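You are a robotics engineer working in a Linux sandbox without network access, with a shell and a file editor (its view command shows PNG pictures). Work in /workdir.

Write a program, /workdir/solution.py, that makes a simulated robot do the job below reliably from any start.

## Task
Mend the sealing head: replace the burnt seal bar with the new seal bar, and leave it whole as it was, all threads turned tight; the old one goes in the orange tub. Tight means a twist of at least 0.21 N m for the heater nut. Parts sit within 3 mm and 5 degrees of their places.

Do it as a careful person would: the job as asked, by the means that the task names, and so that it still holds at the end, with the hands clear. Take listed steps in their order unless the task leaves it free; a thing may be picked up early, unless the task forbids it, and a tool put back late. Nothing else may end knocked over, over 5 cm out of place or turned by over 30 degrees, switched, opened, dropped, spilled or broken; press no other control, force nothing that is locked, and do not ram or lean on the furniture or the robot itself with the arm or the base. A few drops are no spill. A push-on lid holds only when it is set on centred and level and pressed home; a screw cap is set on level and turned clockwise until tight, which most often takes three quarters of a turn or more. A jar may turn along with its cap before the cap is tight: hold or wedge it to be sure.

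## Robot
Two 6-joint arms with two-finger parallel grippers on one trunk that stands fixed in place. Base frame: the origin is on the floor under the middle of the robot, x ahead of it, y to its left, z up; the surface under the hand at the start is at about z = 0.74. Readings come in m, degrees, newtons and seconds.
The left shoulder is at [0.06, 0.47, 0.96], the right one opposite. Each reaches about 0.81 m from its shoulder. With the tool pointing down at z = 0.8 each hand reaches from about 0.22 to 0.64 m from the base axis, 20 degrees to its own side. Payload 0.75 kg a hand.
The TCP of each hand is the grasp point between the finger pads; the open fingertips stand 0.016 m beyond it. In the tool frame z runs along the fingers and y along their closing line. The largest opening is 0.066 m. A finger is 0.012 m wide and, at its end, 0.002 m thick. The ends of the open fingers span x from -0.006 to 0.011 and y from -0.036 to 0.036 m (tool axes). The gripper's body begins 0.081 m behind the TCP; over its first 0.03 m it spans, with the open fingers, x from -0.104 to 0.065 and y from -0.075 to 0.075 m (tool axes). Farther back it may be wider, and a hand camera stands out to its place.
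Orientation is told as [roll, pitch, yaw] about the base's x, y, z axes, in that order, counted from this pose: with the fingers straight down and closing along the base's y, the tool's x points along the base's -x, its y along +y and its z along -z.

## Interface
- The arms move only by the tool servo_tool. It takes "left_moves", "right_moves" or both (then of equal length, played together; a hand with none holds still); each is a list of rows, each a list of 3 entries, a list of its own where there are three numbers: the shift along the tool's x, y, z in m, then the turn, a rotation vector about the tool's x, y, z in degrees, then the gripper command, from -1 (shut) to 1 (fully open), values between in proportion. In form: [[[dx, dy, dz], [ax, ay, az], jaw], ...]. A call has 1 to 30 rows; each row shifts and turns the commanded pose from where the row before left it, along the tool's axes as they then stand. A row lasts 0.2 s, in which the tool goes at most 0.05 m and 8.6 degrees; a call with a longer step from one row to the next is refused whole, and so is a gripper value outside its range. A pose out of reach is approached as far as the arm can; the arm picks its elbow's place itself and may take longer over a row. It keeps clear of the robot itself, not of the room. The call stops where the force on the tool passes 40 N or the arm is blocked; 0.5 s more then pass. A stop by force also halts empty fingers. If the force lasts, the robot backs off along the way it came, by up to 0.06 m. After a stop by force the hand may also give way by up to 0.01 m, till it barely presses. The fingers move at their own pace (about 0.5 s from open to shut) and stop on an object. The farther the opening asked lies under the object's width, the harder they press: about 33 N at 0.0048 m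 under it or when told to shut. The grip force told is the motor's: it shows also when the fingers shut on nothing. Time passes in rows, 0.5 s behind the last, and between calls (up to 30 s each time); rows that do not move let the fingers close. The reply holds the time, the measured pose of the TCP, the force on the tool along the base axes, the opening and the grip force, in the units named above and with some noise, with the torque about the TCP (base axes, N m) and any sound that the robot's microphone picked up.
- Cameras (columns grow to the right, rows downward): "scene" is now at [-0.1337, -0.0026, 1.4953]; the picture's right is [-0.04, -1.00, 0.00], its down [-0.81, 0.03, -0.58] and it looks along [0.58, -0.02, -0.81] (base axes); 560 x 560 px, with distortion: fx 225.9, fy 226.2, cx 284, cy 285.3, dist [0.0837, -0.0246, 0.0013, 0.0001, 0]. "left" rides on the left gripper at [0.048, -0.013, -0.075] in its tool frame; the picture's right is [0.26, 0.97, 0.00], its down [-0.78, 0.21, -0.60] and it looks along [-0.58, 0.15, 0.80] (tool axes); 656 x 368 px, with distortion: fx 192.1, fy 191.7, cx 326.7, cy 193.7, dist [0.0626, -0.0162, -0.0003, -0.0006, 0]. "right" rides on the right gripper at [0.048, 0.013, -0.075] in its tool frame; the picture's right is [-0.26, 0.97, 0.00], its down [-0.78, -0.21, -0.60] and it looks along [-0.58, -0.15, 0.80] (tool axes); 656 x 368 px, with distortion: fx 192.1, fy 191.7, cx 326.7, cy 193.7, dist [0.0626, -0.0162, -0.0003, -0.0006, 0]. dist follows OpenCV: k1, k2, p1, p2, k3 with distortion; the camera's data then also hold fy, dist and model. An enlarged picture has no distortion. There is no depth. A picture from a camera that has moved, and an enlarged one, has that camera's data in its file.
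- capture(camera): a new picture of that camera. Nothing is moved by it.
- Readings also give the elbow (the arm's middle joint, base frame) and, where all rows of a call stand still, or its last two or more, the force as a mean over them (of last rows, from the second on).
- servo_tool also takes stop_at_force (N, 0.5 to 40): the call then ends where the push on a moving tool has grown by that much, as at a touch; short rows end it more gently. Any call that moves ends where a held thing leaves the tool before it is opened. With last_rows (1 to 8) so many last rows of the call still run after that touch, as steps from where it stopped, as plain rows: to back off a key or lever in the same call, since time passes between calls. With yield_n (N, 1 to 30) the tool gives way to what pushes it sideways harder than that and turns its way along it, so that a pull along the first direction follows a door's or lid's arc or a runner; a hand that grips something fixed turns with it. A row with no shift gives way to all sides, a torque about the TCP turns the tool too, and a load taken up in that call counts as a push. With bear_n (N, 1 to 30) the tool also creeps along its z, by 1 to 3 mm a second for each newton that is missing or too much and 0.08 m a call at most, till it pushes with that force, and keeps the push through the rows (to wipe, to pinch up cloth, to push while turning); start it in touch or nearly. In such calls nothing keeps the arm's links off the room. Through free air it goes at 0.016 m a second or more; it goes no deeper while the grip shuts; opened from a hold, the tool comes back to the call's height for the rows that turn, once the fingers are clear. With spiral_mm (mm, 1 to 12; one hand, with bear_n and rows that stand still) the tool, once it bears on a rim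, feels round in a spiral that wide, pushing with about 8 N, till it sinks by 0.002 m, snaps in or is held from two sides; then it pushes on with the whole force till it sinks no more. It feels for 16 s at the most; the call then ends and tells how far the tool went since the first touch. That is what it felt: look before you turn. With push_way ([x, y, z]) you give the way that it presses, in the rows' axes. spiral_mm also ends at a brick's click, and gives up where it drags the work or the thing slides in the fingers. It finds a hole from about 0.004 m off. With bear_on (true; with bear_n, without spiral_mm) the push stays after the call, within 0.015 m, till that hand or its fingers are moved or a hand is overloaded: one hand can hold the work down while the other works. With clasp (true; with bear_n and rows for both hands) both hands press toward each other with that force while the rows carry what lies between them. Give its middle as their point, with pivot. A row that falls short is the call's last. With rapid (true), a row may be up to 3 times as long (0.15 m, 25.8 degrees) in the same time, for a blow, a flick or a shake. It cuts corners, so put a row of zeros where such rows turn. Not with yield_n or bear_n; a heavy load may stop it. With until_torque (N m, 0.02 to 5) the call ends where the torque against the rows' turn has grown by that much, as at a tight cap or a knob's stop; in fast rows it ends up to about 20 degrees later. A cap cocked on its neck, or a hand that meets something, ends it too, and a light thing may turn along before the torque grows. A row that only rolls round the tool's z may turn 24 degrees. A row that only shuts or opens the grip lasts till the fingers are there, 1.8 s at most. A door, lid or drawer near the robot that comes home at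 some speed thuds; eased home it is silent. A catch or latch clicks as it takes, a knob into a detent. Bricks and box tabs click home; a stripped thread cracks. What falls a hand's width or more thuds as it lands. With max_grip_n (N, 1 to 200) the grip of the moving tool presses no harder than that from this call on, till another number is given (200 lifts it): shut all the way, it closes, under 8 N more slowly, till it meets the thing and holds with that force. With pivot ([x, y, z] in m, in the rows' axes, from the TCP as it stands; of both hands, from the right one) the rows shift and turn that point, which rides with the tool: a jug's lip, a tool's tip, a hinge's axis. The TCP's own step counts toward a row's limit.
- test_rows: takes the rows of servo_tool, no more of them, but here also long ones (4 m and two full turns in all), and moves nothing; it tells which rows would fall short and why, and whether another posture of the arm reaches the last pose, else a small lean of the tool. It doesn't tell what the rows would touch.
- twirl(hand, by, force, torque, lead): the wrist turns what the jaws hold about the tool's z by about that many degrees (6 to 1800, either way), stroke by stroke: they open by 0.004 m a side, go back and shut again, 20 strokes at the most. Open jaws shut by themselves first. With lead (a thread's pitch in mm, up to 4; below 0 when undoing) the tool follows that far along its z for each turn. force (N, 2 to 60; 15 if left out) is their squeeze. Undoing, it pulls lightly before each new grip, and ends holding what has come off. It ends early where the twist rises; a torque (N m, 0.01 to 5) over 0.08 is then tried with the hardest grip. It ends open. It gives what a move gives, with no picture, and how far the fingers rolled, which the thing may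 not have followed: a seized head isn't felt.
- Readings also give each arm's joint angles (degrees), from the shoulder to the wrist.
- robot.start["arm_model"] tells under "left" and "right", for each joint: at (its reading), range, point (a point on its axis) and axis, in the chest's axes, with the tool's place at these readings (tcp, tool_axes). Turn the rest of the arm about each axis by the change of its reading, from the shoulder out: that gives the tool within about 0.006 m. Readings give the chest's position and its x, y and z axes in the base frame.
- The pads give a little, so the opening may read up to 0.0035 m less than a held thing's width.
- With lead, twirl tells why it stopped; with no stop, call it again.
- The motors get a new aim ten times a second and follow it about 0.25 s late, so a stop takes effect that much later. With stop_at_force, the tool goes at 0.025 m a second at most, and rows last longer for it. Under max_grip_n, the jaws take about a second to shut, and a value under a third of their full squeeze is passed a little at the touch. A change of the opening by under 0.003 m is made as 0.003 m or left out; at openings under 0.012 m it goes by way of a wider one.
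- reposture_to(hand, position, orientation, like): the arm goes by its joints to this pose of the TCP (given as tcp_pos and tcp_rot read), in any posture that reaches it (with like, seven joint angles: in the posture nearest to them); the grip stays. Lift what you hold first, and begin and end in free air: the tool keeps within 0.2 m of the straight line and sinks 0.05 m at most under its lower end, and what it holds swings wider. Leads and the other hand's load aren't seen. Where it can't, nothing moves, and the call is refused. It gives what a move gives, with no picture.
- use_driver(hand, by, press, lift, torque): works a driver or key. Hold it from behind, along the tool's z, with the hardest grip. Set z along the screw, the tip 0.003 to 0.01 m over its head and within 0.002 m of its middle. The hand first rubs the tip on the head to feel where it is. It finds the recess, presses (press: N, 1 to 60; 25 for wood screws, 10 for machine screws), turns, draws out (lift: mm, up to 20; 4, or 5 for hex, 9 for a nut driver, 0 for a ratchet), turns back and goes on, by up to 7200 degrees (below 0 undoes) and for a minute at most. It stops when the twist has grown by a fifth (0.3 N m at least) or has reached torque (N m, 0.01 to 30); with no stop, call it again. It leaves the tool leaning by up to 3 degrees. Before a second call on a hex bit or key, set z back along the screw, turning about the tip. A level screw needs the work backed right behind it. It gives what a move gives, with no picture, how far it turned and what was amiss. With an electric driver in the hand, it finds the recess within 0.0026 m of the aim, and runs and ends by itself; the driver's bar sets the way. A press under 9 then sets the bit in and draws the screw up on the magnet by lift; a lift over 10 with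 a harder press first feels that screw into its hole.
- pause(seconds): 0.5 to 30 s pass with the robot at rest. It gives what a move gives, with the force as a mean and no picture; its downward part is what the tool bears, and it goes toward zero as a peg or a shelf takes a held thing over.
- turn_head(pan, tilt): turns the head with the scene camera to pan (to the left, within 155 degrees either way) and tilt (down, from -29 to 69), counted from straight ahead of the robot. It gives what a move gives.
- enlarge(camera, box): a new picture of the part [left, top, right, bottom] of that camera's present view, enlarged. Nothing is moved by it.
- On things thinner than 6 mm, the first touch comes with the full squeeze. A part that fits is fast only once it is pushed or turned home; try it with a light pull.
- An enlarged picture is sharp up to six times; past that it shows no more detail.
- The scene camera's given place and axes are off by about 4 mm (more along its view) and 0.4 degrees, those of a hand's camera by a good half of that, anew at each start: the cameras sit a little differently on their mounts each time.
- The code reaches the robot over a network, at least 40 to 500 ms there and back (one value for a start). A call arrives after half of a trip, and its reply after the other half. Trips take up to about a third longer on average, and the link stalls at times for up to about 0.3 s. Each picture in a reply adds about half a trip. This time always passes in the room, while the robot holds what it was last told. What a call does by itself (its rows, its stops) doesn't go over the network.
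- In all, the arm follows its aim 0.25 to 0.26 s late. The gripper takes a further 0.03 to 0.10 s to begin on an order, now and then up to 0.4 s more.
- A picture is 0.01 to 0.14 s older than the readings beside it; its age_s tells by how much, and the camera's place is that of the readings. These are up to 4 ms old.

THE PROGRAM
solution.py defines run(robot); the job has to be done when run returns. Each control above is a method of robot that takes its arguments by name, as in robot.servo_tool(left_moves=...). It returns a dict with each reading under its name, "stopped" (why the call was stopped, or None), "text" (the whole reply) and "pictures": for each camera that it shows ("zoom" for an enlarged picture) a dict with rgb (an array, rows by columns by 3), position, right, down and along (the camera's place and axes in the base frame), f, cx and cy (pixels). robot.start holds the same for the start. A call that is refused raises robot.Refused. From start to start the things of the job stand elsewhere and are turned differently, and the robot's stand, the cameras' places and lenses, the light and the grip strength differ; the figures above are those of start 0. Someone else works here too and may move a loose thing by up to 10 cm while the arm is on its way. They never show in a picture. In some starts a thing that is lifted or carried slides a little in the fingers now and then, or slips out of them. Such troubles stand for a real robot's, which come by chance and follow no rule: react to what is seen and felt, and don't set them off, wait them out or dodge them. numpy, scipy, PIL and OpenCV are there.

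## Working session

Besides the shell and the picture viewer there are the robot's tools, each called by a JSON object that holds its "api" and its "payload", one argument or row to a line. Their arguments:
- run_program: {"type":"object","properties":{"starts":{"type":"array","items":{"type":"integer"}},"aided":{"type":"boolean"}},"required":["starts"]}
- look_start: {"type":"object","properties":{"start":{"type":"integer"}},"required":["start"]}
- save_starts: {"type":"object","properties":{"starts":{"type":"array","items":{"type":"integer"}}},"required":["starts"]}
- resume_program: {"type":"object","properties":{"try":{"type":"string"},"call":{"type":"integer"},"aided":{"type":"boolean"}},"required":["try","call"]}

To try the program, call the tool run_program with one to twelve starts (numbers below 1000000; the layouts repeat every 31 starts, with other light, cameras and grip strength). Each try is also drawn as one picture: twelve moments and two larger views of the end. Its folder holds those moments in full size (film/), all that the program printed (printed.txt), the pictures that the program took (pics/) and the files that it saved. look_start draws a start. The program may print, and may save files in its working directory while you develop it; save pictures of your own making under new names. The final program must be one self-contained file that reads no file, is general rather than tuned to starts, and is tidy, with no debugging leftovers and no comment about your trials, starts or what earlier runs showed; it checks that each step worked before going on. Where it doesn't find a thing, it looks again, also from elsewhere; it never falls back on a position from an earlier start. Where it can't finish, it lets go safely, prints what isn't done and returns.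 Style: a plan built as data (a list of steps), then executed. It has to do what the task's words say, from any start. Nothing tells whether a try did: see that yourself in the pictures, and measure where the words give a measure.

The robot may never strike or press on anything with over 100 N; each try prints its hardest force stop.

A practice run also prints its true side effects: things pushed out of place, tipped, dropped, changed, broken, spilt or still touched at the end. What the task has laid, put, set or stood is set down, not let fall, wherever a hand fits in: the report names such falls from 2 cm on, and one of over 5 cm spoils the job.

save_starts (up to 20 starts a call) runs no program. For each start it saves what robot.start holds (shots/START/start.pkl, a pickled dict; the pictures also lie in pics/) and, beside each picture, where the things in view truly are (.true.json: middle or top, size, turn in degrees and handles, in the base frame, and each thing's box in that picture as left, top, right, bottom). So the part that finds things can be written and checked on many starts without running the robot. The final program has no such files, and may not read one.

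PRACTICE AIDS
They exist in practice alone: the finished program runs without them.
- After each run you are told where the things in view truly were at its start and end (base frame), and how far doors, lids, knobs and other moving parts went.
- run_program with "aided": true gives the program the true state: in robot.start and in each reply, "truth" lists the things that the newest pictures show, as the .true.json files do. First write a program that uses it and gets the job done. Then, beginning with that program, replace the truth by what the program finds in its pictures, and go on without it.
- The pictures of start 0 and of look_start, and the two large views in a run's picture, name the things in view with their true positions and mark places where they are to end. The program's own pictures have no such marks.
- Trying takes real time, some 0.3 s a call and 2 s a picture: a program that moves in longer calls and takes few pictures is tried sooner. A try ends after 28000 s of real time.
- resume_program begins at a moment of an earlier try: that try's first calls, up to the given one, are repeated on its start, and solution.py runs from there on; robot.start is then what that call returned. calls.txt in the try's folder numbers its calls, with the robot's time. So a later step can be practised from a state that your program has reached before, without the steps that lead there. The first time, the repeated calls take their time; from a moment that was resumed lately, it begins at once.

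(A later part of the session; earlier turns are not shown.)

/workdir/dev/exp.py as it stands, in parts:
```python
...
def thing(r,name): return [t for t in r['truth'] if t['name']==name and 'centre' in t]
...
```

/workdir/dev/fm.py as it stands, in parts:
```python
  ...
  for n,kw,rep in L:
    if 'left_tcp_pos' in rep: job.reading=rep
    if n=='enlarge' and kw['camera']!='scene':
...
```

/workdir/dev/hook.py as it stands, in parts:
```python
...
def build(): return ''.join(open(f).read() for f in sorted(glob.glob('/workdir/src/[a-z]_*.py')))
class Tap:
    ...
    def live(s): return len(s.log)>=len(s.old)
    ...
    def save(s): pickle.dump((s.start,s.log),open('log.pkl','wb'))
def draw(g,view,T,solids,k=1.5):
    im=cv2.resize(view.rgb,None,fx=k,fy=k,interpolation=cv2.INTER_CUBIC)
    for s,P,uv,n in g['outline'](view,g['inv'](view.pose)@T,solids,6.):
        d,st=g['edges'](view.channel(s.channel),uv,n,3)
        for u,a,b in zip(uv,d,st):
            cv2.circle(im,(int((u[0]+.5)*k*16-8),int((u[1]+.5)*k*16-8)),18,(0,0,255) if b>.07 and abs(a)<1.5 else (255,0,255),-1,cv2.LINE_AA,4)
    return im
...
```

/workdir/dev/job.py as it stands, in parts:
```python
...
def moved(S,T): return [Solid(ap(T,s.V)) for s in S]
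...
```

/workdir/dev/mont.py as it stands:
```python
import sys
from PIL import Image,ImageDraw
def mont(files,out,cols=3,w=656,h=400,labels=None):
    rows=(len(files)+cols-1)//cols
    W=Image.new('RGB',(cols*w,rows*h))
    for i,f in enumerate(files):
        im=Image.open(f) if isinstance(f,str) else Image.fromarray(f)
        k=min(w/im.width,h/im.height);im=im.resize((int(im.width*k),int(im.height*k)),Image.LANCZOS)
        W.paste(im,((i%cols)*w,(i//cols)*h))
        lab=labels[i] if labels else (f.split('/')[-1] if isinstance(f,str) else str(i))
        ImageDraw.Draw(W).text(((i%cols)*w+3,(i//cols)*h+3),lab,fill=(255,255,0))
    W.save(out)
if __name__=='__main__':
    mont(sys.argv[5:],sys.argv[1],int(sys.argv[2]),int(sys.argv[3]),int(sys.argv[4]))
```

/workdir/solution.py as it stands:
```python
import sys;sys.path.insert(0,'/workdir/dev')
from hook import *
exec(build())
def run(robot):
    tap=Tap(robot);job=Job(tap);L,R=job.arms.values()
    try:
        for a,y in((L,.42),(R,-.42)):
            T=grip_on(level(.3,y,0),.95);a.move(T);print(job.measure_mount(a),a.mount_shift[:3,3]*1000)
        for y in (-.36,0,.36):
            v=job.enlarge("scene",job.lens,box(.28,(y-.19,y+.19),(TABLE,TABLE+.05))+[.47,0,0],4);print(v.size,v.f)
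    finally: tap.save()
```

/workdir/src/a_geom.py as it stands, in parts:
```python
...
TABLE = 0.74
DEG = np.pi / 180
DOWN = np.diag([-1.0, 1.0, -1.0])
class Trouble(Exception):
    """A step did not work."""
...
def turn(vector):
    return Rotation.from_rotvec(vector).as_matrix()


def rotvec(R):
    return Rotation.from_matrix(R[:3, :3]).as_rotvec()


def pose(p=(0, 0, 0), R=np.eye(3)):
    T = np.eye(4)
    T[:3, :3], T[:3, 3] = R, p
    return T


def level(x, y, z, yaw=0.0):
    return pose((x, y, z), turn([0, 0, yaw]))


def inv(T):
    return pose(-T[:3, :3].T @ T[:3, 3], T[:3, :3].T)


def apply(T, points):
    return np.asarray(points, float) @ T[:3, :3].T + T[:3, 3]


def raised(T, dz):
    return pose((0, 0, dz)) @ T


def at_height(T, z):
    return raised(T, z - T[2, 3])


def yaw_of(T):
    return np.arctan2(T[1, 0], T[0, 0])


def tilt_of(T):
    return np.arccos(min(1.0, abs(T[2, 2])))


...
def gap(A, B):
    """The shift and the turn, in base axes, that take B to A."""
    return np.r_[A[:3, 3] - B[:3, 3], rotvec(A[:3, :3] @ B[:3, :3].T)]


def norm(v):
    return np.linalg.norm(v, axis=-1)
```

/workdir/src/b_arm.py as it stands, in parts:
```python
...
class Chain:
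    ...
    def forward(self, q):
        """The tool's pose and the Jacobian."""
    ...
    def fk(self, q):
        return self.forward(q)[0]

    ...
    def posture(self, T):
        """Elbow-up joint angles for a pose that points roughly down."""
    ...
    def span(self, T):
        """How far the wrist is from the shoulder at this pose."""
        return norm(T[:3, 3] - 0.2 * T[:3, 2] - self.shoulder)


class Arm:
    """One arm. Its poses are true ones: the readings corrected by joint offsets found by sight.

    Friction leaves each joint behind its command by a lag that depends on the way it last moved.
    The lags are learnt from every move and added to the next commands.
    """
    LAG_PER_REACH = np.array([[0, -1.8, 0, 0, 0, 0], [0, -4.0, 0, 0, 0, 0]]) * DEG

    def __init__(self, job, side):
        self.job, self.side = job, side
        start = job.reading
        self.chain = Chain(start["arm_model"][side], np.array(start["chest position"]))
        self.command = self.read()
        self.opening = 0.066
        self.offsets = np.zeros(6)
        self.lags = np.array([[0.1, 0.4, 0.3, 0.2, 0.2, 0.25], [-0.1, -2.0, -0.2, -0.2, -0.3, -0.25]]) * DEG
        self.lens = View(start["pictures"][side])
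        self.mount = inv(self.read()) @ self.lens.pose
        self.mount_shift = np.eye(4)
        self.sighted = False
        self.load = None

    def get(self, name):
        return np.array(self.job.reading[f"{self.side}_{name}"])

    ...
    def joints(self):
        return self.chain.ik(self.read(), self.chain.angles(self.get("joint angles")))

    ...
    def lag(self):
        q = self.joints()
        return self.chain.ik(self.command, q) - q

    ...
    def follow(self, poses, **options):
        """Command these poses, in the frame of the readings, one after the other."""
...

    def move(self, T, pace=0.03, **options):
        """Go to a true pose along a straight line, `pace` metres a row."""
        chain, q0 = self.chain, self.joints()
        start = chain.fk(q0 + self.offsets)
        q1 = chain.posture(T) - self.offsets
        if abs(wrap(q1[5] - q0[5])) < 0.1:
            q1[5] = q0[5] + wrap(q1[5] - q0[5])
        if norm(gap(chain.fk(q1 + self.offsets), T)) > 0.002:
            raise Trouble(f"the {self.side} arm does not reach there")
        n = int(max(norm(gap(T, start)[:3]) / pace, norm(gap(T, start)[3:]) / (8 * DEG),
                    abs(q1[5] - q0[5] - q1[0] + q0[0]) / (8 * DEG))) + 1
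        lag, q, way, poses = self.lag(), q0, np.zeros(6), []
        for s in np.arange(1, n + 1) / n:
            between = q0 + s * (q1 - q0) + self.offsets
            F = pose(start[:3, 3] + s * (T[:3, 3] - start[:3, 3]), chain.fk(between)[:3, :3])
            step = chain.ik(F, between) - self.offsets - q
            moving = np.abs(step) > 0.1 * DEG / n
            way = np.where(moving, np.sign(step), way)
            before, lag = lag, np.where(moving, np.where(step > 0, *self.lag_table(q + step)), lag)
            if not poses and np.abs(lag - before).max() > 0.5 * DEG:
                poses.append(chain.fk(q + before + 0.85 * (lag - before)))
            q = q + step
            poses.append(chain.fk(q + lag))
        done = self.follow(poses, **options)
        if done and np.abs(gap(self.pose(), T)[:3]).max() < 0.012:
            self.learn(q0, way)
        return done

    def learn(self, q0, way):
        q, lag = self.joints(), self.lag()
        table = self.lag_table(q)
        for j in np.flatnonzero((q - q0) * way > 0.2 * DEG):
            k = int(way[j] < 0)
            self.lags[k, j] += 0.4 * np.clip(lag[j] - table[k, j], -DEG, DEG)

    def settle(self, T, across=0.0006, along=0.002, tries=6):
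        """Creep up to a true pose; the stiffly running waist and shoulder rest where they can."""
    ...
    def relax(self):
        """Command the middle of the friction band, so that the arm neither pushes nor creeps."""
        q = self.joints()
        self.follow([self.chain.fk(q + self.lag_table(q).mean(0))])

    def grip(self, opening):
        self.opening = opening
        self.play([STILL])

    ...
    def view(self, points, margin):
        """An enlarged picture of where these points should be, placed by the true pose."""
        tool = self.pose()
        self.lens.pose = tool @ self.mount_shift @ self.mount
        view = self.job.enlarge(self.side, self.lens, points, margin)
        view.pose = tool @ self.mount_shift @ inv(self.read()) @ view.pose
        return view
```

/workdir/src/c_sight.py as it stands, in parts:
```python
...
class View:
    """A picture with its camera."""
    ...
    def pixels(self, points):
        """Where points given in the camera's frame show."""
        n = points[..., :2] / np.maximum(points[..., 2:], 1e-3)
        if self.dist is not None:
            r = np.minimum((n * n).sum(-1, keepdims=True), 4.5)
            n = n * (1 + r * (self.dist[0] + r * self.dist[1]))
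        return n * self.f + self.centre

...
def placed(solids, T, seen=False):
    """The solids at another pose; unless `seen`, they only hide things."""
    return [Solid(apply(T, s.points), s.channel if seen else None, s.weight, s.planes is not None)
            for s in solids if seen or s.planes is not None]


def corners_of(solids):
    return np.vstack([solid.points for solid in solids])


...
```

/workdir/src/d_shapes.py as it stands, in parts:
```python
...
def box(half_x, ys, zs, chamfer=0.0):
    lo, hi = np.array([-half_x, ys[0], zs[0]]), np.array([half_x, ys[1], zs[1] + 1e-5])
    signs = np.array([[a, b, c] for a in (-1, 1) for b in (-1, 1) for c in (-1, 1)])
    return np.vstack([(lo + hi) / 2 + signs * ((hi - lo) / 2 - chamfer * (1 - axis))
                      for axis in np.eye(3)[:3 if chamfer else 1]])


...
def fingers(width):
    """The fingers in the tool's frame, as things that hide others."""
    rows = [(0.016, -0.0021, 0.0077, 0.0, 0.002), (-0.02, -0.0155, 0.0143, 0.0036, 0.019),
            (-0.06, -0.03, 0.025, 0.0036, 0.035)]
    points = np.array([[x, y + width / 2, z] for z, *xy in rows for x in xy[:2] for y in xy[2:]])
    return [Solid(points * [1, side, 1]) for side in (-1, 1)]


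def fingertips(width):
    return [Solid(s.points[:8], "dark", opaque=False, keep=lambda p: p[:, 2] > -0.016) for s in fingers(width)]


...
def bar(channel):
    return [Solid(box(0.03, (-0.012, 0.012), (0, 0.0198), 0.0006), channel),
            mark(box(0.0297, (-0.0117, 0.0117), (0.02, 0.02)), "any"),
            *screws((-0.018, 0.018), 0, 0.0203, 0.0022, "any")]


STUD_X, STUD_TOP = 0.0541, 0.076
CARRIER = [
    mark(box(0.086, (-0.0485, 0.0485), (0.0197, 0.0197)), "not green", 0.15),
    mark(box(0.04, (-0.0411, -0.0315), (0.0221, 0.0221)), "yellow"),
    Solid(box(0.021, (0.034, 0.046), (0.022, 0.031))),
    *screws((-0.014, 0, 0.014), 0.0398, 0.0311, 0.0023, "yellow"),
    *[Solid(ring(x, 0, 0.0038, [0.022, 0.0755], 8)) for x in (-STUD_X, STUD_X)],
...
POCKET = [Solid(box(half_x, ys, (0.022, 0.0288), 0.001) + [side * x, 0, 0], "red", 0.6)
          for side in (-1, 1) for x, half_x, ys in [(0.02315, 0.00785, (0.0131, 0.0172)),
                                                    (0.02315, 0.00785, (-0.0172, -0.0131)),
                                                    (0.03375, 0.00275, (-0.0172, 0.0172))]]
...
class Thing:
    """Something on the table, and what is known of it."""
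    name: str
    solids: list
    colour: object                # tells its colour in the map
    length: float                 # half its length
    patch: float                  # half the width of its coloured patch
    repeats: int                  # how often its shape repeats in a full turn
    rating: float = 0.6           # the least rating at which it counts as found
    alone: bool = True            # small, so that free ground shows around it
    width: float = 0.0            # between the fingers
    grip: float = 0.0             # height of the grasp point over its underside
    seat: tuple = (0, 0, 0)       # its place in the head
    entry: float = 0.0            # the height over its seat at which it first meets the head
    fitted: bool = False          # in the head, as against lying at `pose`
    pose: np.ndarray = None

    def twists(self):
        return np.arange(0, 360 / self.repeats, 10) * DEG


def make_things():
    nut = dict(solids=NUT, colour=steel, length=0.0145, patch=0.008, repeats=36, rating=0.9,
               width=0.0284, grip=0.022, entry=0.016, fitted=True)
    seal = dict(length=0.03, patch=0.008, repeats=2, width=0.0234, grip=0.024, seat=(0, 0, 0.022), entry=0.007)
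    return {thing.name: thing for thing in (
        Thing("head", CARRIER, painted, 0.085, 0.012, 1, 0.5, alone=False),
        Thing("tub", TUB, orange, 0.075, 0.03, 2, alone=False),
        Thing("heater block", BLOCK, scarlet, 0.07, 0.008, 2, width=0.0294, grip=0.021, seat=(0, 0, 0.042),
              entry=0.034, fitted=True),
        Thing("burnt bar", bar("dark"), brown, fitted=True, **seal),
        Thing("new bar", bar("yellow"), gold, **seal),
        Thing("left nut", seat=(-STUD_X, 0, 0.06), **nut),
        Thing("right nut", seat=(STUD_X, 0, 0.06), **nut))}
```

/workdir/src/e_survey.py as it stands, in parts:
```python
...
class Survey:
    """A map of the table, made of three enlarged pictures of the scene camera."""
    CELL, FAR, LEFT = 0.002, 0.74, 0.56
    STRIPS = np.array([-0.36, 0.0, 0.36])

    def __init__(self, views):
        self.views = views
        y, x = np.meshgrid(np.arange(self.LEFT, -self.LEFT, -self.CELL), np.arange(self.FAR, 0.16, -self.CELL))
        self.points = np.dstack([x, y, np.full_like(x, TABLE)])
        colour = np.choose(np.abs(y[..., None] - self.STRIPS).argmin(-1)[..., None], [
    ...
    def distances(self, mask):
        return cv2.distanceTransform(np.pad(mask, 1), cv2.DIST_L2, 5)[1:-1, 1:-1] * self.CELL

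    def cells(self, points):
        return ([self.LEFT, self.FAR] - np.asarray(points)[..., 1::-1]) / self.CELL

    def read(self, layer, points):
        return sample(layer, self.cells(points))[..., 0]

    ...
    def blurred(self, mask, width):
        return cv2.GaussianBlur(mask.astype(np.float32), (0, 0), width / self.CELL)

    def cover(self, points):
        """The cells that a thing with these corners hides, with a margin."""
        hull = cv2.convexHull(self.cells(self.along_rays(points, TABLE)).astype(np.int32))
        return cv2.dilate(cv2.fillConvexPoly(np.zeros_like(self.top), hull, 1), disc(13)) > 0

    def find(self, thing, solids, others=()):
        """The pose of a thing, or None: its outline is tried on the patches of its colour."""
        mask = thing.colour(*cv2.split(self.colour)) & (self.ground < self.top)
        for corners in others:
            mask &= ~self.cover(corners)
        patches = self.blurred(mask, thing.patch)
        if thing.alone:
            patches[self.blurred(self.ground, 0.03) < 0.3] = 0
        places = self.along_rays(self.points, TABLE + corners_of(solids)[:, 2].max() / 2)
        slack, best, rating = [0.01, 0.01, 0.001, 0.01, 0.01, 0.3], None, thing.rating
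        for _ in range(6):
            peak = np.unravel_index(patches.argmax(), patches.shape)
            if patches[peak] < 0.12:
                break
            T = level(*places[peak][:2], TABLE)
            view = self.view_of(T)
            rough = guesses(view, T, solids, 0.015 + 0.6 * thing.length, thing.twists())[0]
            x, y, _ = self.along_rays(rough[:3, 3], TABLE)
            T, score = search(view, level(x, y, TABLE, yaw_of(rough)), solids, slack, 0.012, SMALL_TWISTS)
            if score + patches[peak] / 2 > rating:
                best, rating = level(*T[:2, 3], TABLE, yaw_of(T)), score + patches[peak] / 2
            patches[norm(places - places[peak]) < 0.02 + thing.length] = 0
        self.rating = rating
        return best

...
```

```bash
cd /workdir; python3 - <<'E'
p='src/b_arm.py';s=open(p).read()
s=s.replace('''    LAG_PER_REACH = np.array([[0, -1.8, 0, 0, 0, 0], [0, -4.0, 0, 0, 0, 0]]) * DEG
''','''    LAG_PER_REACH = np.array([[0, -1.8, 0, 0, 0, 0], [0, -4.5, 0, 0, 0, 0]]) * DEG
''')
s=s.replace('''        self.command = self.read()
        self.opening = 0.066
        self.offsets = np.zeros(6)
        self.lags = np.array([[0.1, 0.4, 0.3, 0.2, 0.2, 0.25], [-0.1, -2.0, -0.2, -0.2, -0.3, -0.25]]) * DEG
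''','''        self.command = self.first_command()
        self.opening = 0.066
        self.offsets = np.zeros(6)
        self.lags = np.array([[0.15, -0.1, 0.3, 0.2, 0.2, 0.25], [-0.15, -2.6, -0.3, -0.2, -0.3, -0.25]]) * DEG
''')
s=s.replace('''        self.load = None

''','''        self.load, self.held = None, None

    def first_command(self):
        """At the start the tool is told to point straight down, and the shoulder sags under that."""
        q = self.joints()
        T, J = self.chain.forward(q)
        q[1] += J[3:, 1] @ rotvec(DOWN @ T[:3, :3].T)
        return pose(self.chain.fk(q)[:3, 3], DOWN)

''')
s=s.replace('''    def move(self, T, pace=0.03, **options):
        """Go to a true pose along a straight line, `pace` metres a row."""''','''    def move(self, T, pace=0.03, free=True):
        """Go to a true pose along a straight line, `pace` metres a row; only a free move must get there."""''')
s=s.replace('''        done = self.follow(poses, **options)
        if done and np.abs(gap(self.pose(), T)[:3]).max() < 0.012:
            self.learn(q0, way)
        return done
''','''        done = self.follow(poses)
        if free:
            if not done or norm(gap(self.pose(), T)[:3]) > 0.03:
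                raise Trouble(f"the {self.side} arm was stopped on its way")
            self.learn(q0, way)
''')
s=s.replace('''            self.lags[k, j] += 0.4 * np.clip(lag[j] - table[k, j], -DEG, DEG)
''','''            surprise = np.clip(lag[j] - table[k, j], -1.5 * DEG, 1.5 * DEG)
            self.lags[[k, 1 - k], j] += np.array([0.6, 0.4]) * surprise
''')
s=s.replace('''        """An enlarged picture of where''','''        """An enlarged picture of where''')
open(p,'w').write(s)

p='src/e_survey.py';s=open(p).read()
s=s.replace('''    def find(self, thing, solids, others=()):
        """The pose of a thing, or None: its outline is tried on the patches of its colour."""
        mask = thing.colour(*cv2.split(self.colour)) & (self.ground < self.top)
        for corners in others:
            mask &= ~self.cover(corners)
        patches = self.blurred(mask, thing.patch)
''','''    def find(self, thing, solids, skipped):
        """The pose of a thing, or None: its outline is tried on the patches of its colour."""
        patches = self.blurred(thing.colour(*cv2.split(self.colour)) & (self.ground < self.top) & ~skipped, thing.patch)
''')
open(p,'w').write(s)
p='src/d_shapes.py';s=open(p).read()
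s=s.replace("rating: float = 0.6 ","rating: float = 0.5 ").replace('painted, 0.085, 0.012, 1, 0.5, alone','painted, 0.085, 0.012, 1, alone')
s=s.replace('''    fitted: bool''','''    thread: float = 0.0           # the last part of that height, which it is screwed down
    fitted: bool''').replace("entry=0.016, fitted","entry=0.016, thread=0.007, fitted")
open(p,'w').write(s)
E
cat > src/f_job.py <<'E'
# ---------------------------------------------------------------- looking

WORKPLACE = np.array([0.36, 0.0])
WIDE, NARROW = 0.17, 0.05


def grip_on(T, height, yaw=0.0):
    return T @ level(0, 0, height, yaw) @ pose(R=DOWN)


class Job:
    """The robot and what it knows of the table."""

    def __init__(self, robot):
        self.robot, self.reading = robot, robot.start
        self.arms = {side: Arm(self, side) for side in ("left", "right")}
        self.lens = View(robot.start["pictures"]["scene"])
        self.things = make_things()
        self.head, self.tub = self.things["head"], self.things["tub"]
        self.chart, self.clutter, self.home = None, False, None

    def call(self, name, **arguments):
        reply = getattr(self.robot, name)(**arguments)
        if "left_tcp_pos" in reply:
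            self.reading = reply
        return reply

    def enlarge(self, camera, lens, points, margin):
        uv = lens.pixels(apply(inv(lens.pose), points))
        lo = np.clip(uv.min(0) - margin, 0, lens.size - 30)
        hi = np.clip(uv.max(0) + margin, lo + 30, lens.size)
        reply = self.call("enlarge", camera=camera, box=[int(k) for k in (*lo, *hi)])
        return View(reply["pictures"]["zoom"])

    def solids(self, thing):
        """A thing's shape; for the head, with the parts that are in it now."""
        if thing is not self.head:
            return thing.solids
        block = self.things["heater block"]
        parts = [solid for part in self.things.values() if part.fitted
                 for solid in placed(part.solids, pose(part.seat), seen=part is block)]
        return CARRIER + parts + ([] if block.fitted else POCKET)

    def corners(self, thing):
        return apply(thing.pose, corners_of(self.solids(thing)))

    def seat(self, part):
        return self.head.pose @ pose(part.seat)

    def nearest_arm(self, *poses):
        return min(self.arms.values(), key=lambda arm: max(norm(T[:2, 3] - arm.chain.shoulder[:2]) for T in poses))

    def stand_back(self, arm):
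        """Take the hand to its own side, out of the scene camera's view and the other arm's way."""
        rest = grip_on(level(0.28, 0.44 * np.sign(arm.chain.shoulder[1]), TABLE), 0.21)
        T = arm.pose()
        if norm(T[:2, 3] - rest[:2, 3]) > 0.04 or T[2, 3] < rest[2, 3] - 0.04:
            if T[2, 3] < TABLE + 0.12:
                arm.move(backed(T, TABLE + 0.13 - T[2, 3]), 0.015)
            arm.move(rest, 0.045)

    def survey(self):
        for arm in self.arms.values():
            self.stand_back(arm)
        self.chart = Survey([self.enlarge("scene", self.lens, box(0.29, (y - 0.2, y + 0.2), (TABLE, TABLE + 0.05))
                                          + [0.46, 0, 0], 4) for y in Survey.STRIPS])
        self.locate(self.head)
        self.locate(self.tub)

    def covered(self, things):
        return np.any([self.chart.cover(self.corners(thing)) for thing in things] + [self.chart.top < 0], 0)

    def locate(self, thing):
        """Find a thing in the map. What a hand has measured stays, unless the thing has moved."""
        others = [other for other in self.things.values()
                  if thing.alone and other is not thing and other.pose is not None]
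        T = self.chart.find(thing, self.solids(thing), self.covered(others) | self.clutter)
        if T is None and thing.pose is None:
            raise Trouble(f"the {thing.name} is not to be seen")
        if thing.pose is None:
            thing.pose = T
        elif T is not None:
            twist = wrap((yaw_of(T) - yaw_of(thing.pose)) * thing.repeats) / thing.repeats
            if norm(T[:2, 3] - thing.pose[:2, 3]) > 0.025 or abs(twist) > 12 * DEG:
                thing.pose = level(*T[:3, 3], yaw_of(thing.pose) + twist)

    def look(self, arm, T, solids, slack, spread, twists=(0,)):
        """Measure a thing with a hand camera: its pose and the share of its outline that shows there."""
        view = arm.view(apply(T, corners_of([s for s in solids if s.channel])), 8 + 190 * spread)
        hand = fingers(arm.width()) + (placed(arm.load.solids, arm.held) if arm.load else [])
        return search(view, T, solids + placed(hand, inv(T) @ arm.pose()), slack, spread, twists)

    def look_at(self, arm, thing, spread):
        """Measure a thing that lies loose."""
        wide = spread > NARROW
        slack = [0.02, 0.02, 0.01, 6 * DEG, 6 * DEG, 15 * DEG] if wide else [0.005] * 3 + [6 * DEG] * 3
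        twists = np.array([0, -10, 10] if wide and thing.repeats < 3 else [0]) * DEG
        T, score = self.look(arm, thing.pose, thing.solids, slack, spread, twists)
        if score < 0.35:
            raise Trouble(f"the {thing.name} is not where it was")
        middle = apply(T, [0, 0, 0.01])
        thing.pose = level(*middle[:2], middle[2] - 0.01, yaw_of(T))

    def look_at_head(self, arm, spread):
        """Measure the head. As it stands level on the table, it also shows the errors of the arm's readings."""
        tight, old = arm.sighted, self.head.pose
        slack = [0.02, 0.02, 0.006 if tight else 0.015] + [(2 if tight else 6) * DEG] * 2 + [10 * DEG]
        T, score = self.look(arm, old, self.solids(self.head), slack, spread, SMALL_TWISTS)
        if score < 0.4:
            raise Trouble("the head is not where it was")
        seen, q, before = inv(arm.pose()) @ T, arm.joints(), arm.offsets
        give = np.array([0.05, 0.05, 0.5] if tight else [0.008, 0.008, 0.03])

        def head(x):
            return level(*(old[:2, 3] + x[6:8]), TABLE, yaw_of(old) + x[8])

        def misses(x):
            return np.r_[gap(arm.chain.fk(q + x[:6]) @ seen, head(x)) / ([3e-4] * 3 + [0.004] * 3),
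                         (x[:6] - before) / ((0.5 if tight else 2.5) * DEG), x[6:] / give]

        x = least_squares(misses, np.r_[before, 0, 0, 0]).x
        arm.offsets, arm.sighted, self.head.pose = x[:6], True, head(x)

    def look_at_load(self, arm):
        """Measure how the held part sits between the fingers."""
        tool, solids = arm.pose(), placed(arm.load.solids, arm.held, seen=True)
        view = arm.view(apply(tool, corners_of(solids)), 22)
        solids += fingers(arm.width())
        slack = [0.006, 0.002, 0.006, 0.4 * DEG, (2 if arm.load.thread else 8) * DEG, 0.4 * DEG]
        T, score = search(view, tool, solids, slack, 0.08)
        for pitch in np.array([10, -10, 20, -20]) * DEG:
            if score < 0.6:
                T, score = max((T, score), search(view, tool @ pose(R=turn([0, pitch, 0])), solids, slack, 0.08),
                               key=lambda result: result[1])
        if score < 0.35:
            raise Trouble(f"the {arm.load.name} does not show in the hand")
        arm.held = inv(tool) @ T @ arm.held


E
cat > src/g_moves.py <<'E'
# ---------------------------------------------------------------- handling

LONGEST = 0.583          # the arm's span, shoulder to wrist, at which it still works well
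CARRYING = 0.095         # a part's underside at this height clears the head
CLEARANCE = 0.0096       # of the open fingers around a part, both sides together
STROKE, PITCH = 165 * DEG, 0.00125
TIGHT = 0.33             # N m


def grasp_for(arm, poses, height, yaws=(0, np.pi)):
    """The tool's pose on a thing that is to be held at all these poses: upright, or leaning to reach."""
    def cost(option):
        yaw, pitch, roll = option
        G = grip_on(np.eye(4), height, yaw) @ pose(R=turn([roll, pitch, 0]))
        short = max(arm.chain.span(T @ G) for T in poses) - LONGEST
        return 40 * max(0, short) + abs(pitch) + 3 * abs(roll) + 0.3 * abs(np.sin(yaw)), G

    def handiness(option):
        return option[0] + 0.05 * sum(arm.chain.posture(T @ option[1])[5] ** 2 for T in poses)

    leans = [(pitch * DEG, roll * DEG) for pitch in range(-36, 37, 3) for roll in (0, -8, 8)]
    return min((min((cost((yaw, *lean)) for lean in leans), key=lambda option: option[0]) for yaw in yaws),
               key=handiness)[1]


def close_in(arm, target, look, distances=(0.085, 0.03)):
    """Go to the pose that `target` gives, looking from each of two distances on the way."""
    for distance, spread in zip(distances, (WIDE, NARROW)):
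        arm.move(backed(target(), distance))
        look(spread)
    arm.move(target(), 0.01)
    arm.settle(target(), 0.001)


def close_in_on_seat(job, arm, part, G):
    arm.opening = part.width + CLEARANCE
    close_in(arm, lambda: job.seat(part) @ G, lambda spread: job.look_at_head(arm, spread),
             (0.15 - part.seat[2] - part.grip, max(0.03, 0.1 - part.seat[2] - part.grip)))


def check_width(arm, width, name):
    if abs(arm.width() - width) > 0.003:
        raise Trouble(f"the {name} is not between the fingers")


def lift(job, arm, part, G, T):
    """Take up the part that lies at T, held by the grasp G, and see how it sits in the hand."""
    slip = (inv(arm.pose()) @ T @ G)[:3, 3] * [1, 0, 1]
    across = G[:3, :3].T @ np.round(G[:3, 1])
    arm.load, arm.held = part, pose(slip, turn(np.cross(across, [0, 1, 0]))) @ inv(G)
    part.fitted, part.pose = False, None
    beside_head = norm(T[:2, 3] - job.head.pose[:2, 3]) < 0.3
    top = backed(arm.pose(), (TABLE + (CARRYING if beside_head else 0.04) - T[2, 3]) / abs(G[2, 2]))
    arm.move(top, 0.005)
    if top[2, 3] - arm.pose()[2, 3] > 0.005:
        arm.move(top, 0.005)
    job.look_at_load(arm)


def pick_from_table(job, arm, part, destination=None):
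    yaws = np.arange(0, 360, 15 if part.thread else 90 if part.length < 0.032 else 180) * DEG
    G = grasp_for(arm, [part.pose] + ([] if destination is None else [destination]), part.grip, yaws)
    width = 2 * part.length if abs(G[0, 1]) > 0.7 and not part.thread else part.width
    arm.opening = min(0.066, width + 0.02)
    close_in(arm, lambda: part.pose @ G, lambda spread: job.look_at(arm, part, spread))
    arm.grip(0)
    check_width(arm, width, part.name)
    lift(job, arm, part, G, part.pose)


def pick_from_head(job, arm, part):
    G = grasp_for(arm, [job.seat(part)], part.grip + 0.002 * (part.thread > 0))
    close_in_on_seat(job, arm, part, G)
    if part.thread:
        unscrew(job, arm, part)
        G = inv(raised(job.seat(part), part.thread)) @ arm.pose()
        G = grip_on(np.eye(4), G[2, 3], yaw_of(G @ pose(R=DOWN)))
    arm.grip(0)
    check_width(arm, part.width, part.name)
    lift(job, arm, part, G, raised(job.seat(part), part.thread))


def handiest(arm, T):
    """Among the turns of T that look alike for the held part, the one that twists the wrist least."""
    poses = [T @ level(0, 0, 0, yaw) for yaw in np.arange(arm.load.repeats) * 2 * np.pi / arm.load.repeats]
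    return min(poses, key=lambda T: abs(arm.chain.posture(T @ inv(arm.held))[5]) + 20 * max(
        0, arm.chain.span(T @ inv(arm.held)) - LONGEST))


def free_spot(job, arm, part):
    """A pose on open ground, well within the arm's reach and near the workplace."""
    chart, options = job.chart, []
    points = chart.points[::3, ::3]
    reach, distance = norm(points[..., :2] - arm.chain.shoulder[:2]), norm(points[..., :2] - WORKPLACE)
    excess = np.maximum(0, [reach - 0.46, 0.3 - reach, points[..., 0] - 0.47, 0.2 - distance]).sum(0)
    for yaw in np.arange(0, 180, 30) * DEG:
        end = part.length * np.array([np.cos(yaw), np.sin(yaw), 0])
        room = np.min([chart.read(chart.room, points + k * end) for k in (-1, 0, 1)], 0)
        cost = distance + 4 * excess + 12 * np.maximum(0, 0.05 - room)
        x, y, _ = points[np.unravel_index(cost.argmin(), cost.shape)]
        on_board = not chart.green[tuple(chart.cells([x, y]).round().astype(int)[::-1])]
        T = handiest(arm, level(x, y, TABLE + 0.008 * on_board, yaw))
        options.append((cost.min() + 0.01 * abs(arm.chain.posture(T @ inv(arm.held))[5]), T))
    return min(options, key=lambda option: option[0])[1]


def carry_over(arm, T):
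    """Bring the held part over T without lowering it."""
    width, height = arm.width(), (arm.pose() @ arm.held)[2, 3]
    arm.move(at_height(T, max(height, T[2, 3] + 0.03)) @ inv(arm.held), 0.025)
    check_width(arm, width, arm.load.name)


def release(arm):
    arm.relax()
    arm.grip(min(0.066, arm.width() + CLEARANCE))
    arm.load = None


def set_down(arm, T):
    part = arm.load
    carry_over(arm, T)
    arm.move(raised(T, -0.004) @ inv(arm.held), 0.012, free=False)
    T = arm.pose() @ arm.held
    release(arm)
    part.pose = level(*T[:3, 3], yaw_of(T))
    arm.move(backed(arm.pose(), 0.035), 0.01)


def insert(job, arm):
    """Lower the held part into its place in the head and let it go."""
    part = arm.load
    seat = job.seat(part) if part.name == "heater block" else handiest(arm, job.seat(part))
    twist = inv(job.seat(part)) @ seat

    def tool(height):
        return raised(job.seat(part) @ twist, height) @ inv(arm.held)

    def height():
        return (arm.pose() @ arm.held)[2, 3] - job.seat(part)[2, 3]

    carry_over(arm, seat)
    job.look_at_head(arm, WIDE)
    arm.move(tool(part.entry + 0.007), 0.01)
    job.look_at_load(arm)
    job.look_at_head(arm, NARROW)
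    arm.settle(tool(part.entry + 0.005), 0.0005)
    arm.move(tool(part.entry - 0.011), 0.003, free=False)
    if height() > part.entry - 0.004:
        raise Trouble(f"the {part.name} does not go in")
    if part.entry - part.thread > 0.01:
        arm.move(tool(part.thread - 0.003), 0.004, free=False)
    if height() > part.thread + 0.003:
        raise Trouble(f"the {part.name} does not go home")
    release(arm)
    part.fitted = True
    arm.move(backed(arm.pose(), 0.03), 0.008)


def wind_back(arm, nut, to, z):
    """With open fingers, turn the wrist back for the next stroke and put the hand's height right."""
    arm.relax()
    arm.roll(to, nut.width + CLEARANCE, until_torque=0.3)
    if abs(z - arm.pose()[2, 3]) > 0.0015:
        arm.move(at_height(arm.pose(), z), 0.005)
    arm.relax()


def unscrew(job, arm, nut):
    lead = PITCH * STROKE / np.pi
    for stroke in range(8):
        wind_back(arm, nut, -STROKE, job.seat(nut)[2, 3] + 0.0245 + min(0.0045, 0.8 * stroke * lead))
        arm.roll(STROKE, 0, -lead)
        check_width(arm, nut.width, nut.name)


def drag_head(job, goal):
    """Slide the head over the table by its heater block, bearing part of its weight."""
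    block = job.things["heater block"]
    arm = job.nearest_arm(job.head.pose, goal)
    G = grasp_for(arm, [job.seat(block), goal @ pose(block.seat)], block.grip + 0.002)
    close_in_on_seat(job, arm, block, G)
    job.home = job.head.pose if job.home is None else job.home
    arm.grip(0)
    check_width(arm, block.width, block.name)
    held = inv(arm.pose()) @ job.head.pose
    arm.follow([raised(arm.command, 0.014), raised(arm.command, 0.028)])
    for _ in range(6):
        rest = goal[:2, 3] - job.head.pose[:2, 3]
        if norm(rest) < 0.006:
            break
        steps = np.linspace(0, 1, int(norm(rest) / 0.008) + 2)[1:]
        arm.follow([pose(np.r_[share * rest, 0]) @ arm.command for share in steps])
        T = arm.pose() @ held
        job.head.pose = level(*T[:2, 3], TABLE, yaw_of(T))
    release(arm)
    arm.move(backed(arm.pose(), 0.05), 0.01)
    job.look_at_head(arm, WIDE)


E
cat > src/h_plan.py <<'E'
# ---------------------------------------------------------------- steps

def measure_cameras(job):
    """The fingertips in each hand camera's picture show how that camera sits on its mount."""
    for arm in job.arms.values():
        job.stand_back(arm)
        tips = fingertips(arm.width())
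        view = arm.view(apply(arm.pose(), np.vstack([solid.points[:4] for solid in tips])), 45)
        T, score = fit(view, arm.pose(), tips, [0.004] * 6, (30, 20, 12, 6, 3, 3))
        if score < 0.4:
            raise Trouble(f"the {arm.side} fingertips do not show")
        arm.mount_shift = inv(T) @ arm.pose() @ arm.mount_shift


def clear_workplace(job, bar):
    job.survey()
    job.locate(bar)
    if job.clutter is False:
        job.clutter = (job.chart.ground == 0) & ~job.covered([job.head, job.tub, bar])
    if norm(bar.pose[:2, 3] - WORKPLACE) < 0.16:
        arm = job.nearest_arm(bar.pose)
        pick_from_table(job, arm, bar)
        set_down(arm, free_spot(job, arm, bar))


def worst_reach(job, T):
    """The longest way from a shoulder to the head's middle or to the nut on its side."""
    points = apply(T, [[-STUD_X, 0, 0], [0, 0, 0], [STUD_X, 0, 0]])[:, :2]
    ways = np.array([norm(points - arm.chain.shoulder[:2]) for arm in job.arms.values()])
    return max(ways[:, 1].max(), ways.min(0).max())


def draw_near(job):
    job.survey()
    start, chart = job.head.pose, job.chart
    if worst_reach(job, start) < 0.565:
        return
    clearance, inland = chart.clearance(job.corners(job.head)), chart.distances(chart.top)
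    foot = apply(start, [[x, y, 0] for x in np.linspace(-0.085, 0.085, 9) for y in (-0.048, 0.048)])

    def cost(T):
        shift = T[:3, 3] - start[:3, 3]
        room = chart.read(clearance, foot + np.linspace(0.2, 1, 9)[:, None, None] * shift).min()
        edge = chart.read(inland, T[None, None, :3, 3]).min()
        return 0.1 * norm(shift) + np.maximum(0, [worst_reach(job, T) - 0.552, 0.015 - room, 0.07 - edge]) @ [1, 3, 0.7]

    drag_head(job, min((level(*(WORKPLACE + [dx, dy]), TABLE, yaw_of(start)) for dx in np.arange(-0.06, 0.05, 0.005)
                        for dy in np.arange(-0.04, 0.041, 0.005)), key=cost))
    if worst_reach(job, job.head.pose) > 0.578:
        raise Trouble("the head is not yet within reach")


def take_off(job, part):
    job.survey()
    arm = job.nearest_arm(job.seat(part))
    if part.name == "heater block":
        arm = job.arms["right"]
    pick_from_head(job, arm, part)
    set_down(arm, free_spot(job, arm, part))
    job.look_at(arm, part, NARROW)


def scrap(job, part):
    job.survey()
    arm = job.nearest_arm(job.tub.pose)
    pick_from_head(job, arm, part)
    carry_over(arm, handiest(arm, job.tub.pose))
    job.look_at(arm, job.tub, WIDE)
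    set_down(arm, handiest(arm, at_height(job.tub.pose, TABLE + 0.003)))
    job.look_at(arm, part, NARROW)


def put_on(job, part):
    job.survey()
    job.locate(part)
    arm = job.nearest_arm(part.pose)
    for _ in range(3):
        pick_from_table(job, arm, part, job.seat(part) if part.name == "heater block" else None)
        if tilt_of(arm.held) < 5 * DEG and abs(arm.held[0, 3]) < 0.005 and abs(arm.width() - part.width) < 0.003:
            break
        set_down(arm, free_spot(job, arm, part))
    insert(job, arm)


def tighten(job, nut):
    raise SystemExit


def push_back(job):
    job.survey()
    if job.home is not None:
        drag_head(job, job.home)
    job.survey()


PLAN = [
    ("measure the hand cameras", measure_cameras),
    ("clear the workplace", clear_workplace, "new bar"),
    ("draw the head between the arms", draw_near),
    ("take off the left nut", take_off, "left nut"),
    ("take off the right nut", take_off, "right nut"),
    ("lift off the heater block", take_off, "heater block"),
    ("put the burnt bar in the tub", scrap, "burnt bar"),
    ("lay in the new bar", put_on, "new bar"),
    ("set the heater block back", put_on, "heater block"),
    ("set the right nut on its stud", put_on, "right nut"),
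    ("tighten the right nut", tighten, "right nut"),
    ("set the left nut on its stud", put_on, "left nut"),
    ("tighten the left nut", tighten, "left nut"),
    ("push the head back to its place", push_back),
]


def run(robot):
    job = Job(robot)
    for words, action, *names in PLAN:
        print(words)
        action(job, *(job.things[name] for name in names))
E
python3 - <<'E'
p='/workdir/src/a_geom.py';s=open(p).read()
s=s.replace('''def at_height''','''def backed(T, distance):
    """A tool's pose drawn back along its fingers."""
    return T @ pose((0, 0, -distance))


def at_height''')
open(p,'w').write(s)
E
cat >> dev/hook.py <<'E'

NAMES={'head':'head carrier','tub':'orange tub','heater block':'heater block','burnt bar':'burnt seal bar','new bar':'new seal bar','left nut':'heater nut','right nut':'heater nut'}
def instrument(g,tap,pics=True):
    """verbose dev prints around the solution's own functions"""
    Job,Arm=g['Job'],g['Arm'];inv=g['inv'];K=np.r_[[1000]*3,[57.3]*3];st={}
    old=g['search']
    def search(view,T,solids,*a,**k):
        R,sc=old(view,T,solids,*a,**k)
        if sc>=st.get('sc',-1) or st.get('view') is not view: st.update(view=view,R=R,sc=sc,solids=solids,T=T)
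        return R,sc
    g['search']=search
    def wrap(cls,name,after):
        f=getattr(cls,name)
        def w(self,*a,**k):
            try: return f(self,*a,**k)
            finally: after(self,*a,**k)
        setattr(cls,name,w)
    def fitline(tag):
        d=inv(st['T'])@st['R'];print('  %d %s %.2f'%(len(tap.log),tag,st['sc']),(d[:3,3]*1000).round(1),np.degrees(g['rotvec'](d)).round(1))
        if pics and tap.live(): cv2.imwrite('v%03d.jpg'%len(tap.log),draw(g,st['view'],st['R'],st['solids'],1.2)[...,::-1])
    wrap(Job,'look_at',lambda j,a,t,s:fitline('see '+t.name))
    wrap(Job,'look_at_head',lambda j,a,s:fitline('see head'))
    def ld(j,a): fitline('load');print('      held',(a.held[:3,3]*1000).round(1),'tilt %.1f'%(g['tilt_of'](a.held)*57.3))
    wrap(Job,'look_at_load',ld)
    wrap(Job,'locate',lambda j,t:t.alone and print('  %d locate'%len(tap.log),t.name,'%.2f'%j.chart.rating,None if t.pose is None else (t.pose[:3,3]*1000).round()))
    def mv(tag):
        def f(a,T,*r,**k):
            print('  %d %s %s'%(len(tap.log),a.side[0],tag+('!' if k.get('free') is False else '')),(a.pose()[:3,3]*1000).round(),'e',(g['gap'](a.pose(),T)*K).round(1),'F',a.get('contact_force').round(),'w',a.width())
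        return f
    wrap(Arm,'move',mv('mv'));wrap(Arm,'settle',mv('st'))
    wrap(Arm,'roll',lambda a,to,op,*r,**k:op==0 and print('  %d %s roll'%(len(tap.log),a.side[0]),(a.pose()[:3,3]*1000).round(1),'q6 %.0f'%(a.joints()[5]*57.3),'F',a.get('contact_force').round(),'Tz',a.get('wrist_torque')[2],'w',a.width(),a.job.reading.get('sound','')))
def main(g,robot,run=None,n=0,cap=900,pics=True):
    tap=Tap(robot,run,n);tap.cap=cap;instrument(g,tap,pics)
    try: g['run0'](tap)
    finally: tap.save()
E
cat > dev/mk.py <<'E'
import sys
a=sys.argv[1:]
open('/workdir/solution.py','w').write('''import sys;sys.path.insert(0,'/workdir/dev')
from hook import *
exec(build())
run0=run
def run(robot): main(globals(),robot%s)
'''%(",%r,%s"%(a[0],a[1]) if a else ''))
E
python3 dev/mk.py; python3 -c "
import sys;sys.path.insert(0,'/workdir/dev')
from hook import *
exec(build())"
```

```text
(no output)
```

{"api": "run_program", "payload": {
  "starts": [0],
  "aided": true
}}

```text
start 0: the program crashed; ended at 158 s after 72 calls; force stops 0; side effects: w sealer nut0 is still touched; picture: runs/019_start0/film.png
truly, at the start (base frame, m): head carrier middle [0.444, 0.085, 0.778], turned -135.0 degrees; new seal bar middle [0.374, 0.334, 0.758], turned -7.0 degrees; heater block middle [0.444, 0.085, 0.795], turned -135.0 degrees; heater nut middle [0.482, 0.123, 0.809], turned -135.0 degrees; heater nut middle [0.405, 0.047, 0.809], turned -135.0 degrees; burnt seal bar middle [0.444, 0.085, 0.772], turned -135.0 degrees; orange tub top [0.469, -0.193, 0.743], turned -61.0 degrees; orange tub middle [0.469, -0.193, 0.757], turned -61.0 degrees; repair kit board middle [0.397, 0.381, 0.744], turned -83.0 degrees; leaflet middle [0.72, 0.081, 0.873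], turned -84.0 degrees
truly, at the end (base frame, m): head carrier middle [0.343, 0.004, 0.778], turned -128.0 degrees; new seal bar middle [0.374, 0.334, 0.758], turned -7.0 degrees; heater block middle [0.342, 0.004, 0.795], turned -128.0 degrees; heater nut middle [0.378, 0.044, 0.847], turned -35.0 degrees; heater nut middle [0.309, -0.038, 0.809], turned -128.0 degrees; burnt seal bar middle [0.343, 0.004, 0.772], turned -128.0 degrees; orange tub top [0.469, -0.193, 0.743], turned -61.0 degrees; orange tub middle [0.469, -0.193, 0.757], turned -61.0 degrees; leaflet middle [0.72, 0.081, 0.873], turned -84.0 degrees; repair kit board middle [0.397, 0.381, 0.744], turned -83.0 degrees
. -4.] w 0.0396
  25 l mv [278. 438. 948.] e [-1.8 -2.2 -2.2 -0.7 -0.1 -0.5] F [ 6. -1. -0.] w 0.0396
  29 l mv [388.  43. 887.] e [ 0.4  2.4 -4.5  0.5 -0.1  0.3] F [-6.  9. -1.] w 0.0396
  30 see head 0.71 [ 0.6 -0.5  0.9] [ 0.  -0.1  0.1]
  31 l mv [389.  39. 856.] e [ 1.7 -1.9  1.9 -0.1 -0.2 -0. ] F [ 1. -1.  2.] w 0.0396
  32 see head 0.74 [-0.1  0.3 -0.2] [0.  0.2 0.1]
  33 l mv [387.  40. 825.] e [-0.2 -0.   0.8 -0.2 -0.3  0.2] F [ 1. -2.  2.] w 0.0396
  33 l st [387.  40. 825.] e [-0.2 -0.   0.8 -0.2 -0.3  0.2] F [ 1. -2.  2.] w 0.0396
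  37 l roll [388.4  43.9 825.5] q6 164 F [-2.  4.  3.] Tz -0.04 w 0.0281 
  41 l roll [388.1  44.3 827.6] q6 164 F [-2.  1.  3.] Tz -0.05 w 0.0284 
  44 l mv [389.  44. 826.] e [ 0.1 -0.5  0.2 -0.2 -0.1 -0.2] F [ 1. -1.  3.] w 0.0383
  46 l roll [387.4  45.7 826.2] q6 164 F [-1.  1.  2.] Tz -0.05 w 0.0281 
  50 l roll [386.3  47.4 829. ] q6 164 F [-2.  3.  2.] Tz -0.04 w 0.0281 
  53 l mv [386.  48. 828.] e [-0.8 -0.1  0.1 -0.1  0.3 -0.5] F [-2.  4.  1.] w 0.0383
  55 l roll [384.1  50.4 829.3] q6 164 F [-4.  7.  1.] Tz -0.06 w 0.0284 
  59 l roll [383.6  50.3 832.7] q6 164 F [ 4. -4.  1.] Tz -0.03 w 0.0284 
  62 l mv [385.  50. 830.] e [ 0.6 -0.5  1.1 -0.2 -0.1 -0.5] F [ 2. -1.  3.] w 0.0383
  64 l roll [383.9  49.2 832.8] q6 164 F [-4.  4. -1.] Tz -0.01 w 0.0284 
  67 l mv [383.  50. 829.] e [-0.8  0.7 -0.1  0.4  0.4 -0.5] F [-2.  4.  2.] w 0.0383
  69 l roll [383.9  50.8 831.8] q6 164 F [-1.  3. -2.] Tz -0.01 w 0.0284 
  71 l mv [384.  49. 859.] e [-0.4  0.1 -0.5  0.3  0.3  0.1] F [-0. -1. -5.] w 0.0284
  72 load 0.18 [-7.2  0.3 -3.6] [-0.  -0.1  0. ]
      held [11.   0.  24.1] tilt 0.0
Traceback (most recent call last):
  File "solution.py", line 5, in run
    def run(robot): main(globals(),robot)
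                    ~~~~^^^^^^^^^^^^^^^^^
  File "/workdir/dev/hook.py", line 90, in main
    try: g['run0'](tap)
         ~~~~~~~~~^^^^^
  File "<string>", line 1153, in run
  File "<string>", line 1093, in take_off
  File "<string>", line 915, in pick_from_head
  File "<string>", line 892, in lift
  File "/workdir/dev/hook.py", line 71, in w
    try: return f(self,*a,**k)
                ~^^^^^^^^^^^^^
  File "<string>", line 832, in look_at_load
<run_path>.Trouble: the left nut does not show in the hand
```

```bash
cd /workdir; head -24 runs/019_start0/printed.txt | cut -c1-150; cat > dev/tt.py <<'E'
import pickle,glob,sys
st,L=pickle.load(open(glob.glob(f'/workdir/runs/{sys.argv[1]}*')[0]+'/log.pkl','rb'))
last={}
for i in range(int(sys.argv[2])-1,min(len(L),int(sys.argv[3]))):
    r=L[i][2]
    if isinstance(r,str): continue
    for n in sys.argv[4:]:
        t=[(t['centre'],t['yaw'],t['tilt']) for t in r.get('truth',[]) if n in t['name'] and 'centre' in t]
        if t and t!=last.get(n): print(i+1,n,t);last[n]=t
E
python3 dev/tt.py 019 1 80 carrier; python3 dev/mont.py dev/a.png 2 800 450 runs/019_start0/v072.jpg runs/019_start0/v032.jpg
```

```text
measure the hand cameras
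  1 l mv [281. 440. 949.] e [ 0.8  0.3 -0.7 -0.2  0.  -0.4] F [ 6. -1.  1.] w 0.066
  3 r mv [ 282. -437.  949.] e [ 2.2  3.1 -1.   0.7 -0.2  0.1] F [6. 0. 2.] w 0.066
clear the workplace
  7 locate new bar 1.21 [389. 342. 740.]
draw the head between the arms
  11 l mv [454.  89. 895.] e [-0.1 -0.8  2.9  0.1 -0.2  0.4] F [-8. 10. -1.] w 0.0389
  12 see head 0.80 [ 2.9 -6.1 -2.1] [-0.7  3.  -1.3]
  13 l mv [450.  87. 844.] e [-1.  -1.9  2.  -0.3 -0.   0.2] F [ 1. -0.  2.] w 0.0389
  14 see head 0.79 [-0.   0.3 -0.2] [0.  0.1 0.1]
  15 l mv [450.  88. 807.] e [-0.3  0.1  1.6  0.1 -0.1 -0.2] F [ 1. -2.  2.] w 0.0389
  15 l st [450.  88. 807.] e [-0.3  0.1  1.6  0.1 -0.1 -0.2] F [ 1. -2.  2.] w 0.0389
  22 l mv [354.  -5. 852.] e [-0.8 -0.4 -4.5  0.3  0.2  0. ] F [ 1. -1. -5.] w 0.0396
  23 see head 0.71 [ 1.2  3.2 -1. ] [0.5 0.4 0.2]
take off the left nut
  24 l mv [353.  -8. 870.] e [ 0.2 -1.4  0.4 -0.2  0.  -0.2] F [-0.  1. -4.] w 0.0396
  25 l mv [278. 438. 948.] e [-1.8 -2.2 -2.2 -0.7 -0.1 -0.5] F [ 6. -1. -0.] w 0.0396
  29 l mv [388.  43. 887.] e [ 0.4  2.4 -4.5  0.5 -0.1  0.3] F [-6.  9. -1.] w 0.0396
  30 see head 0.71 [ 0.6 -0.5  0.9] [ 0.  -0.1  0.1]
  31 l mv [389.  39. 856.] e [ 1.7 -1.9  1.9 -0.1 -0.2 -0. ] F [ 1. -1.  2.] w 0.0396
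  32 see head 0.74 [-0.1  0.3 -0.2] [0.  0.2 0.1]
  33 l mv [387.  40. 825.] e [-0.2 -0.   0.8 -0.2 -0.3  0.2] F [ 1. -2.  2.] w 0.0396
  33 l st [387.  40. 825.] e [-0.2 -0.   0.8 -0.2 -0.3  0.2] F [ 1. -2.  2.] w 0.0396
  37 l roll [388.4  43.9 825.5] q6 164 F [-2.  4.  3.] Tz -0.04 w 0.0281 
1 carrier [([0.444, 0.085, 0.778], -135.0, 0)]
17 carrier [([0.44, 0.089, 0.778], -135.0, 0)]
18 carrier [([0.354, 0.017, 0.778], -134.0, 0)]
19 carrier [([0.346, -0.002, 0.778], -133.0, 0)]
37 carrier [([0.345, -0.001, 0.778], -133.0, 0)]
41 carrier [([0.345, -0.001, 0.778], -132.0, 0)]
46 carrier [([0.345, 0.0, 0.778], -132.0, 0)]
50 carrier [([0.344, 0.002, 0.778], -130.0, 0)]
55 carrier [([0.343, 0.004, 0.778], -129.0, 0)]
69 carrier [([0.343, 0.004, 0.778], -128.0, 0)]
```

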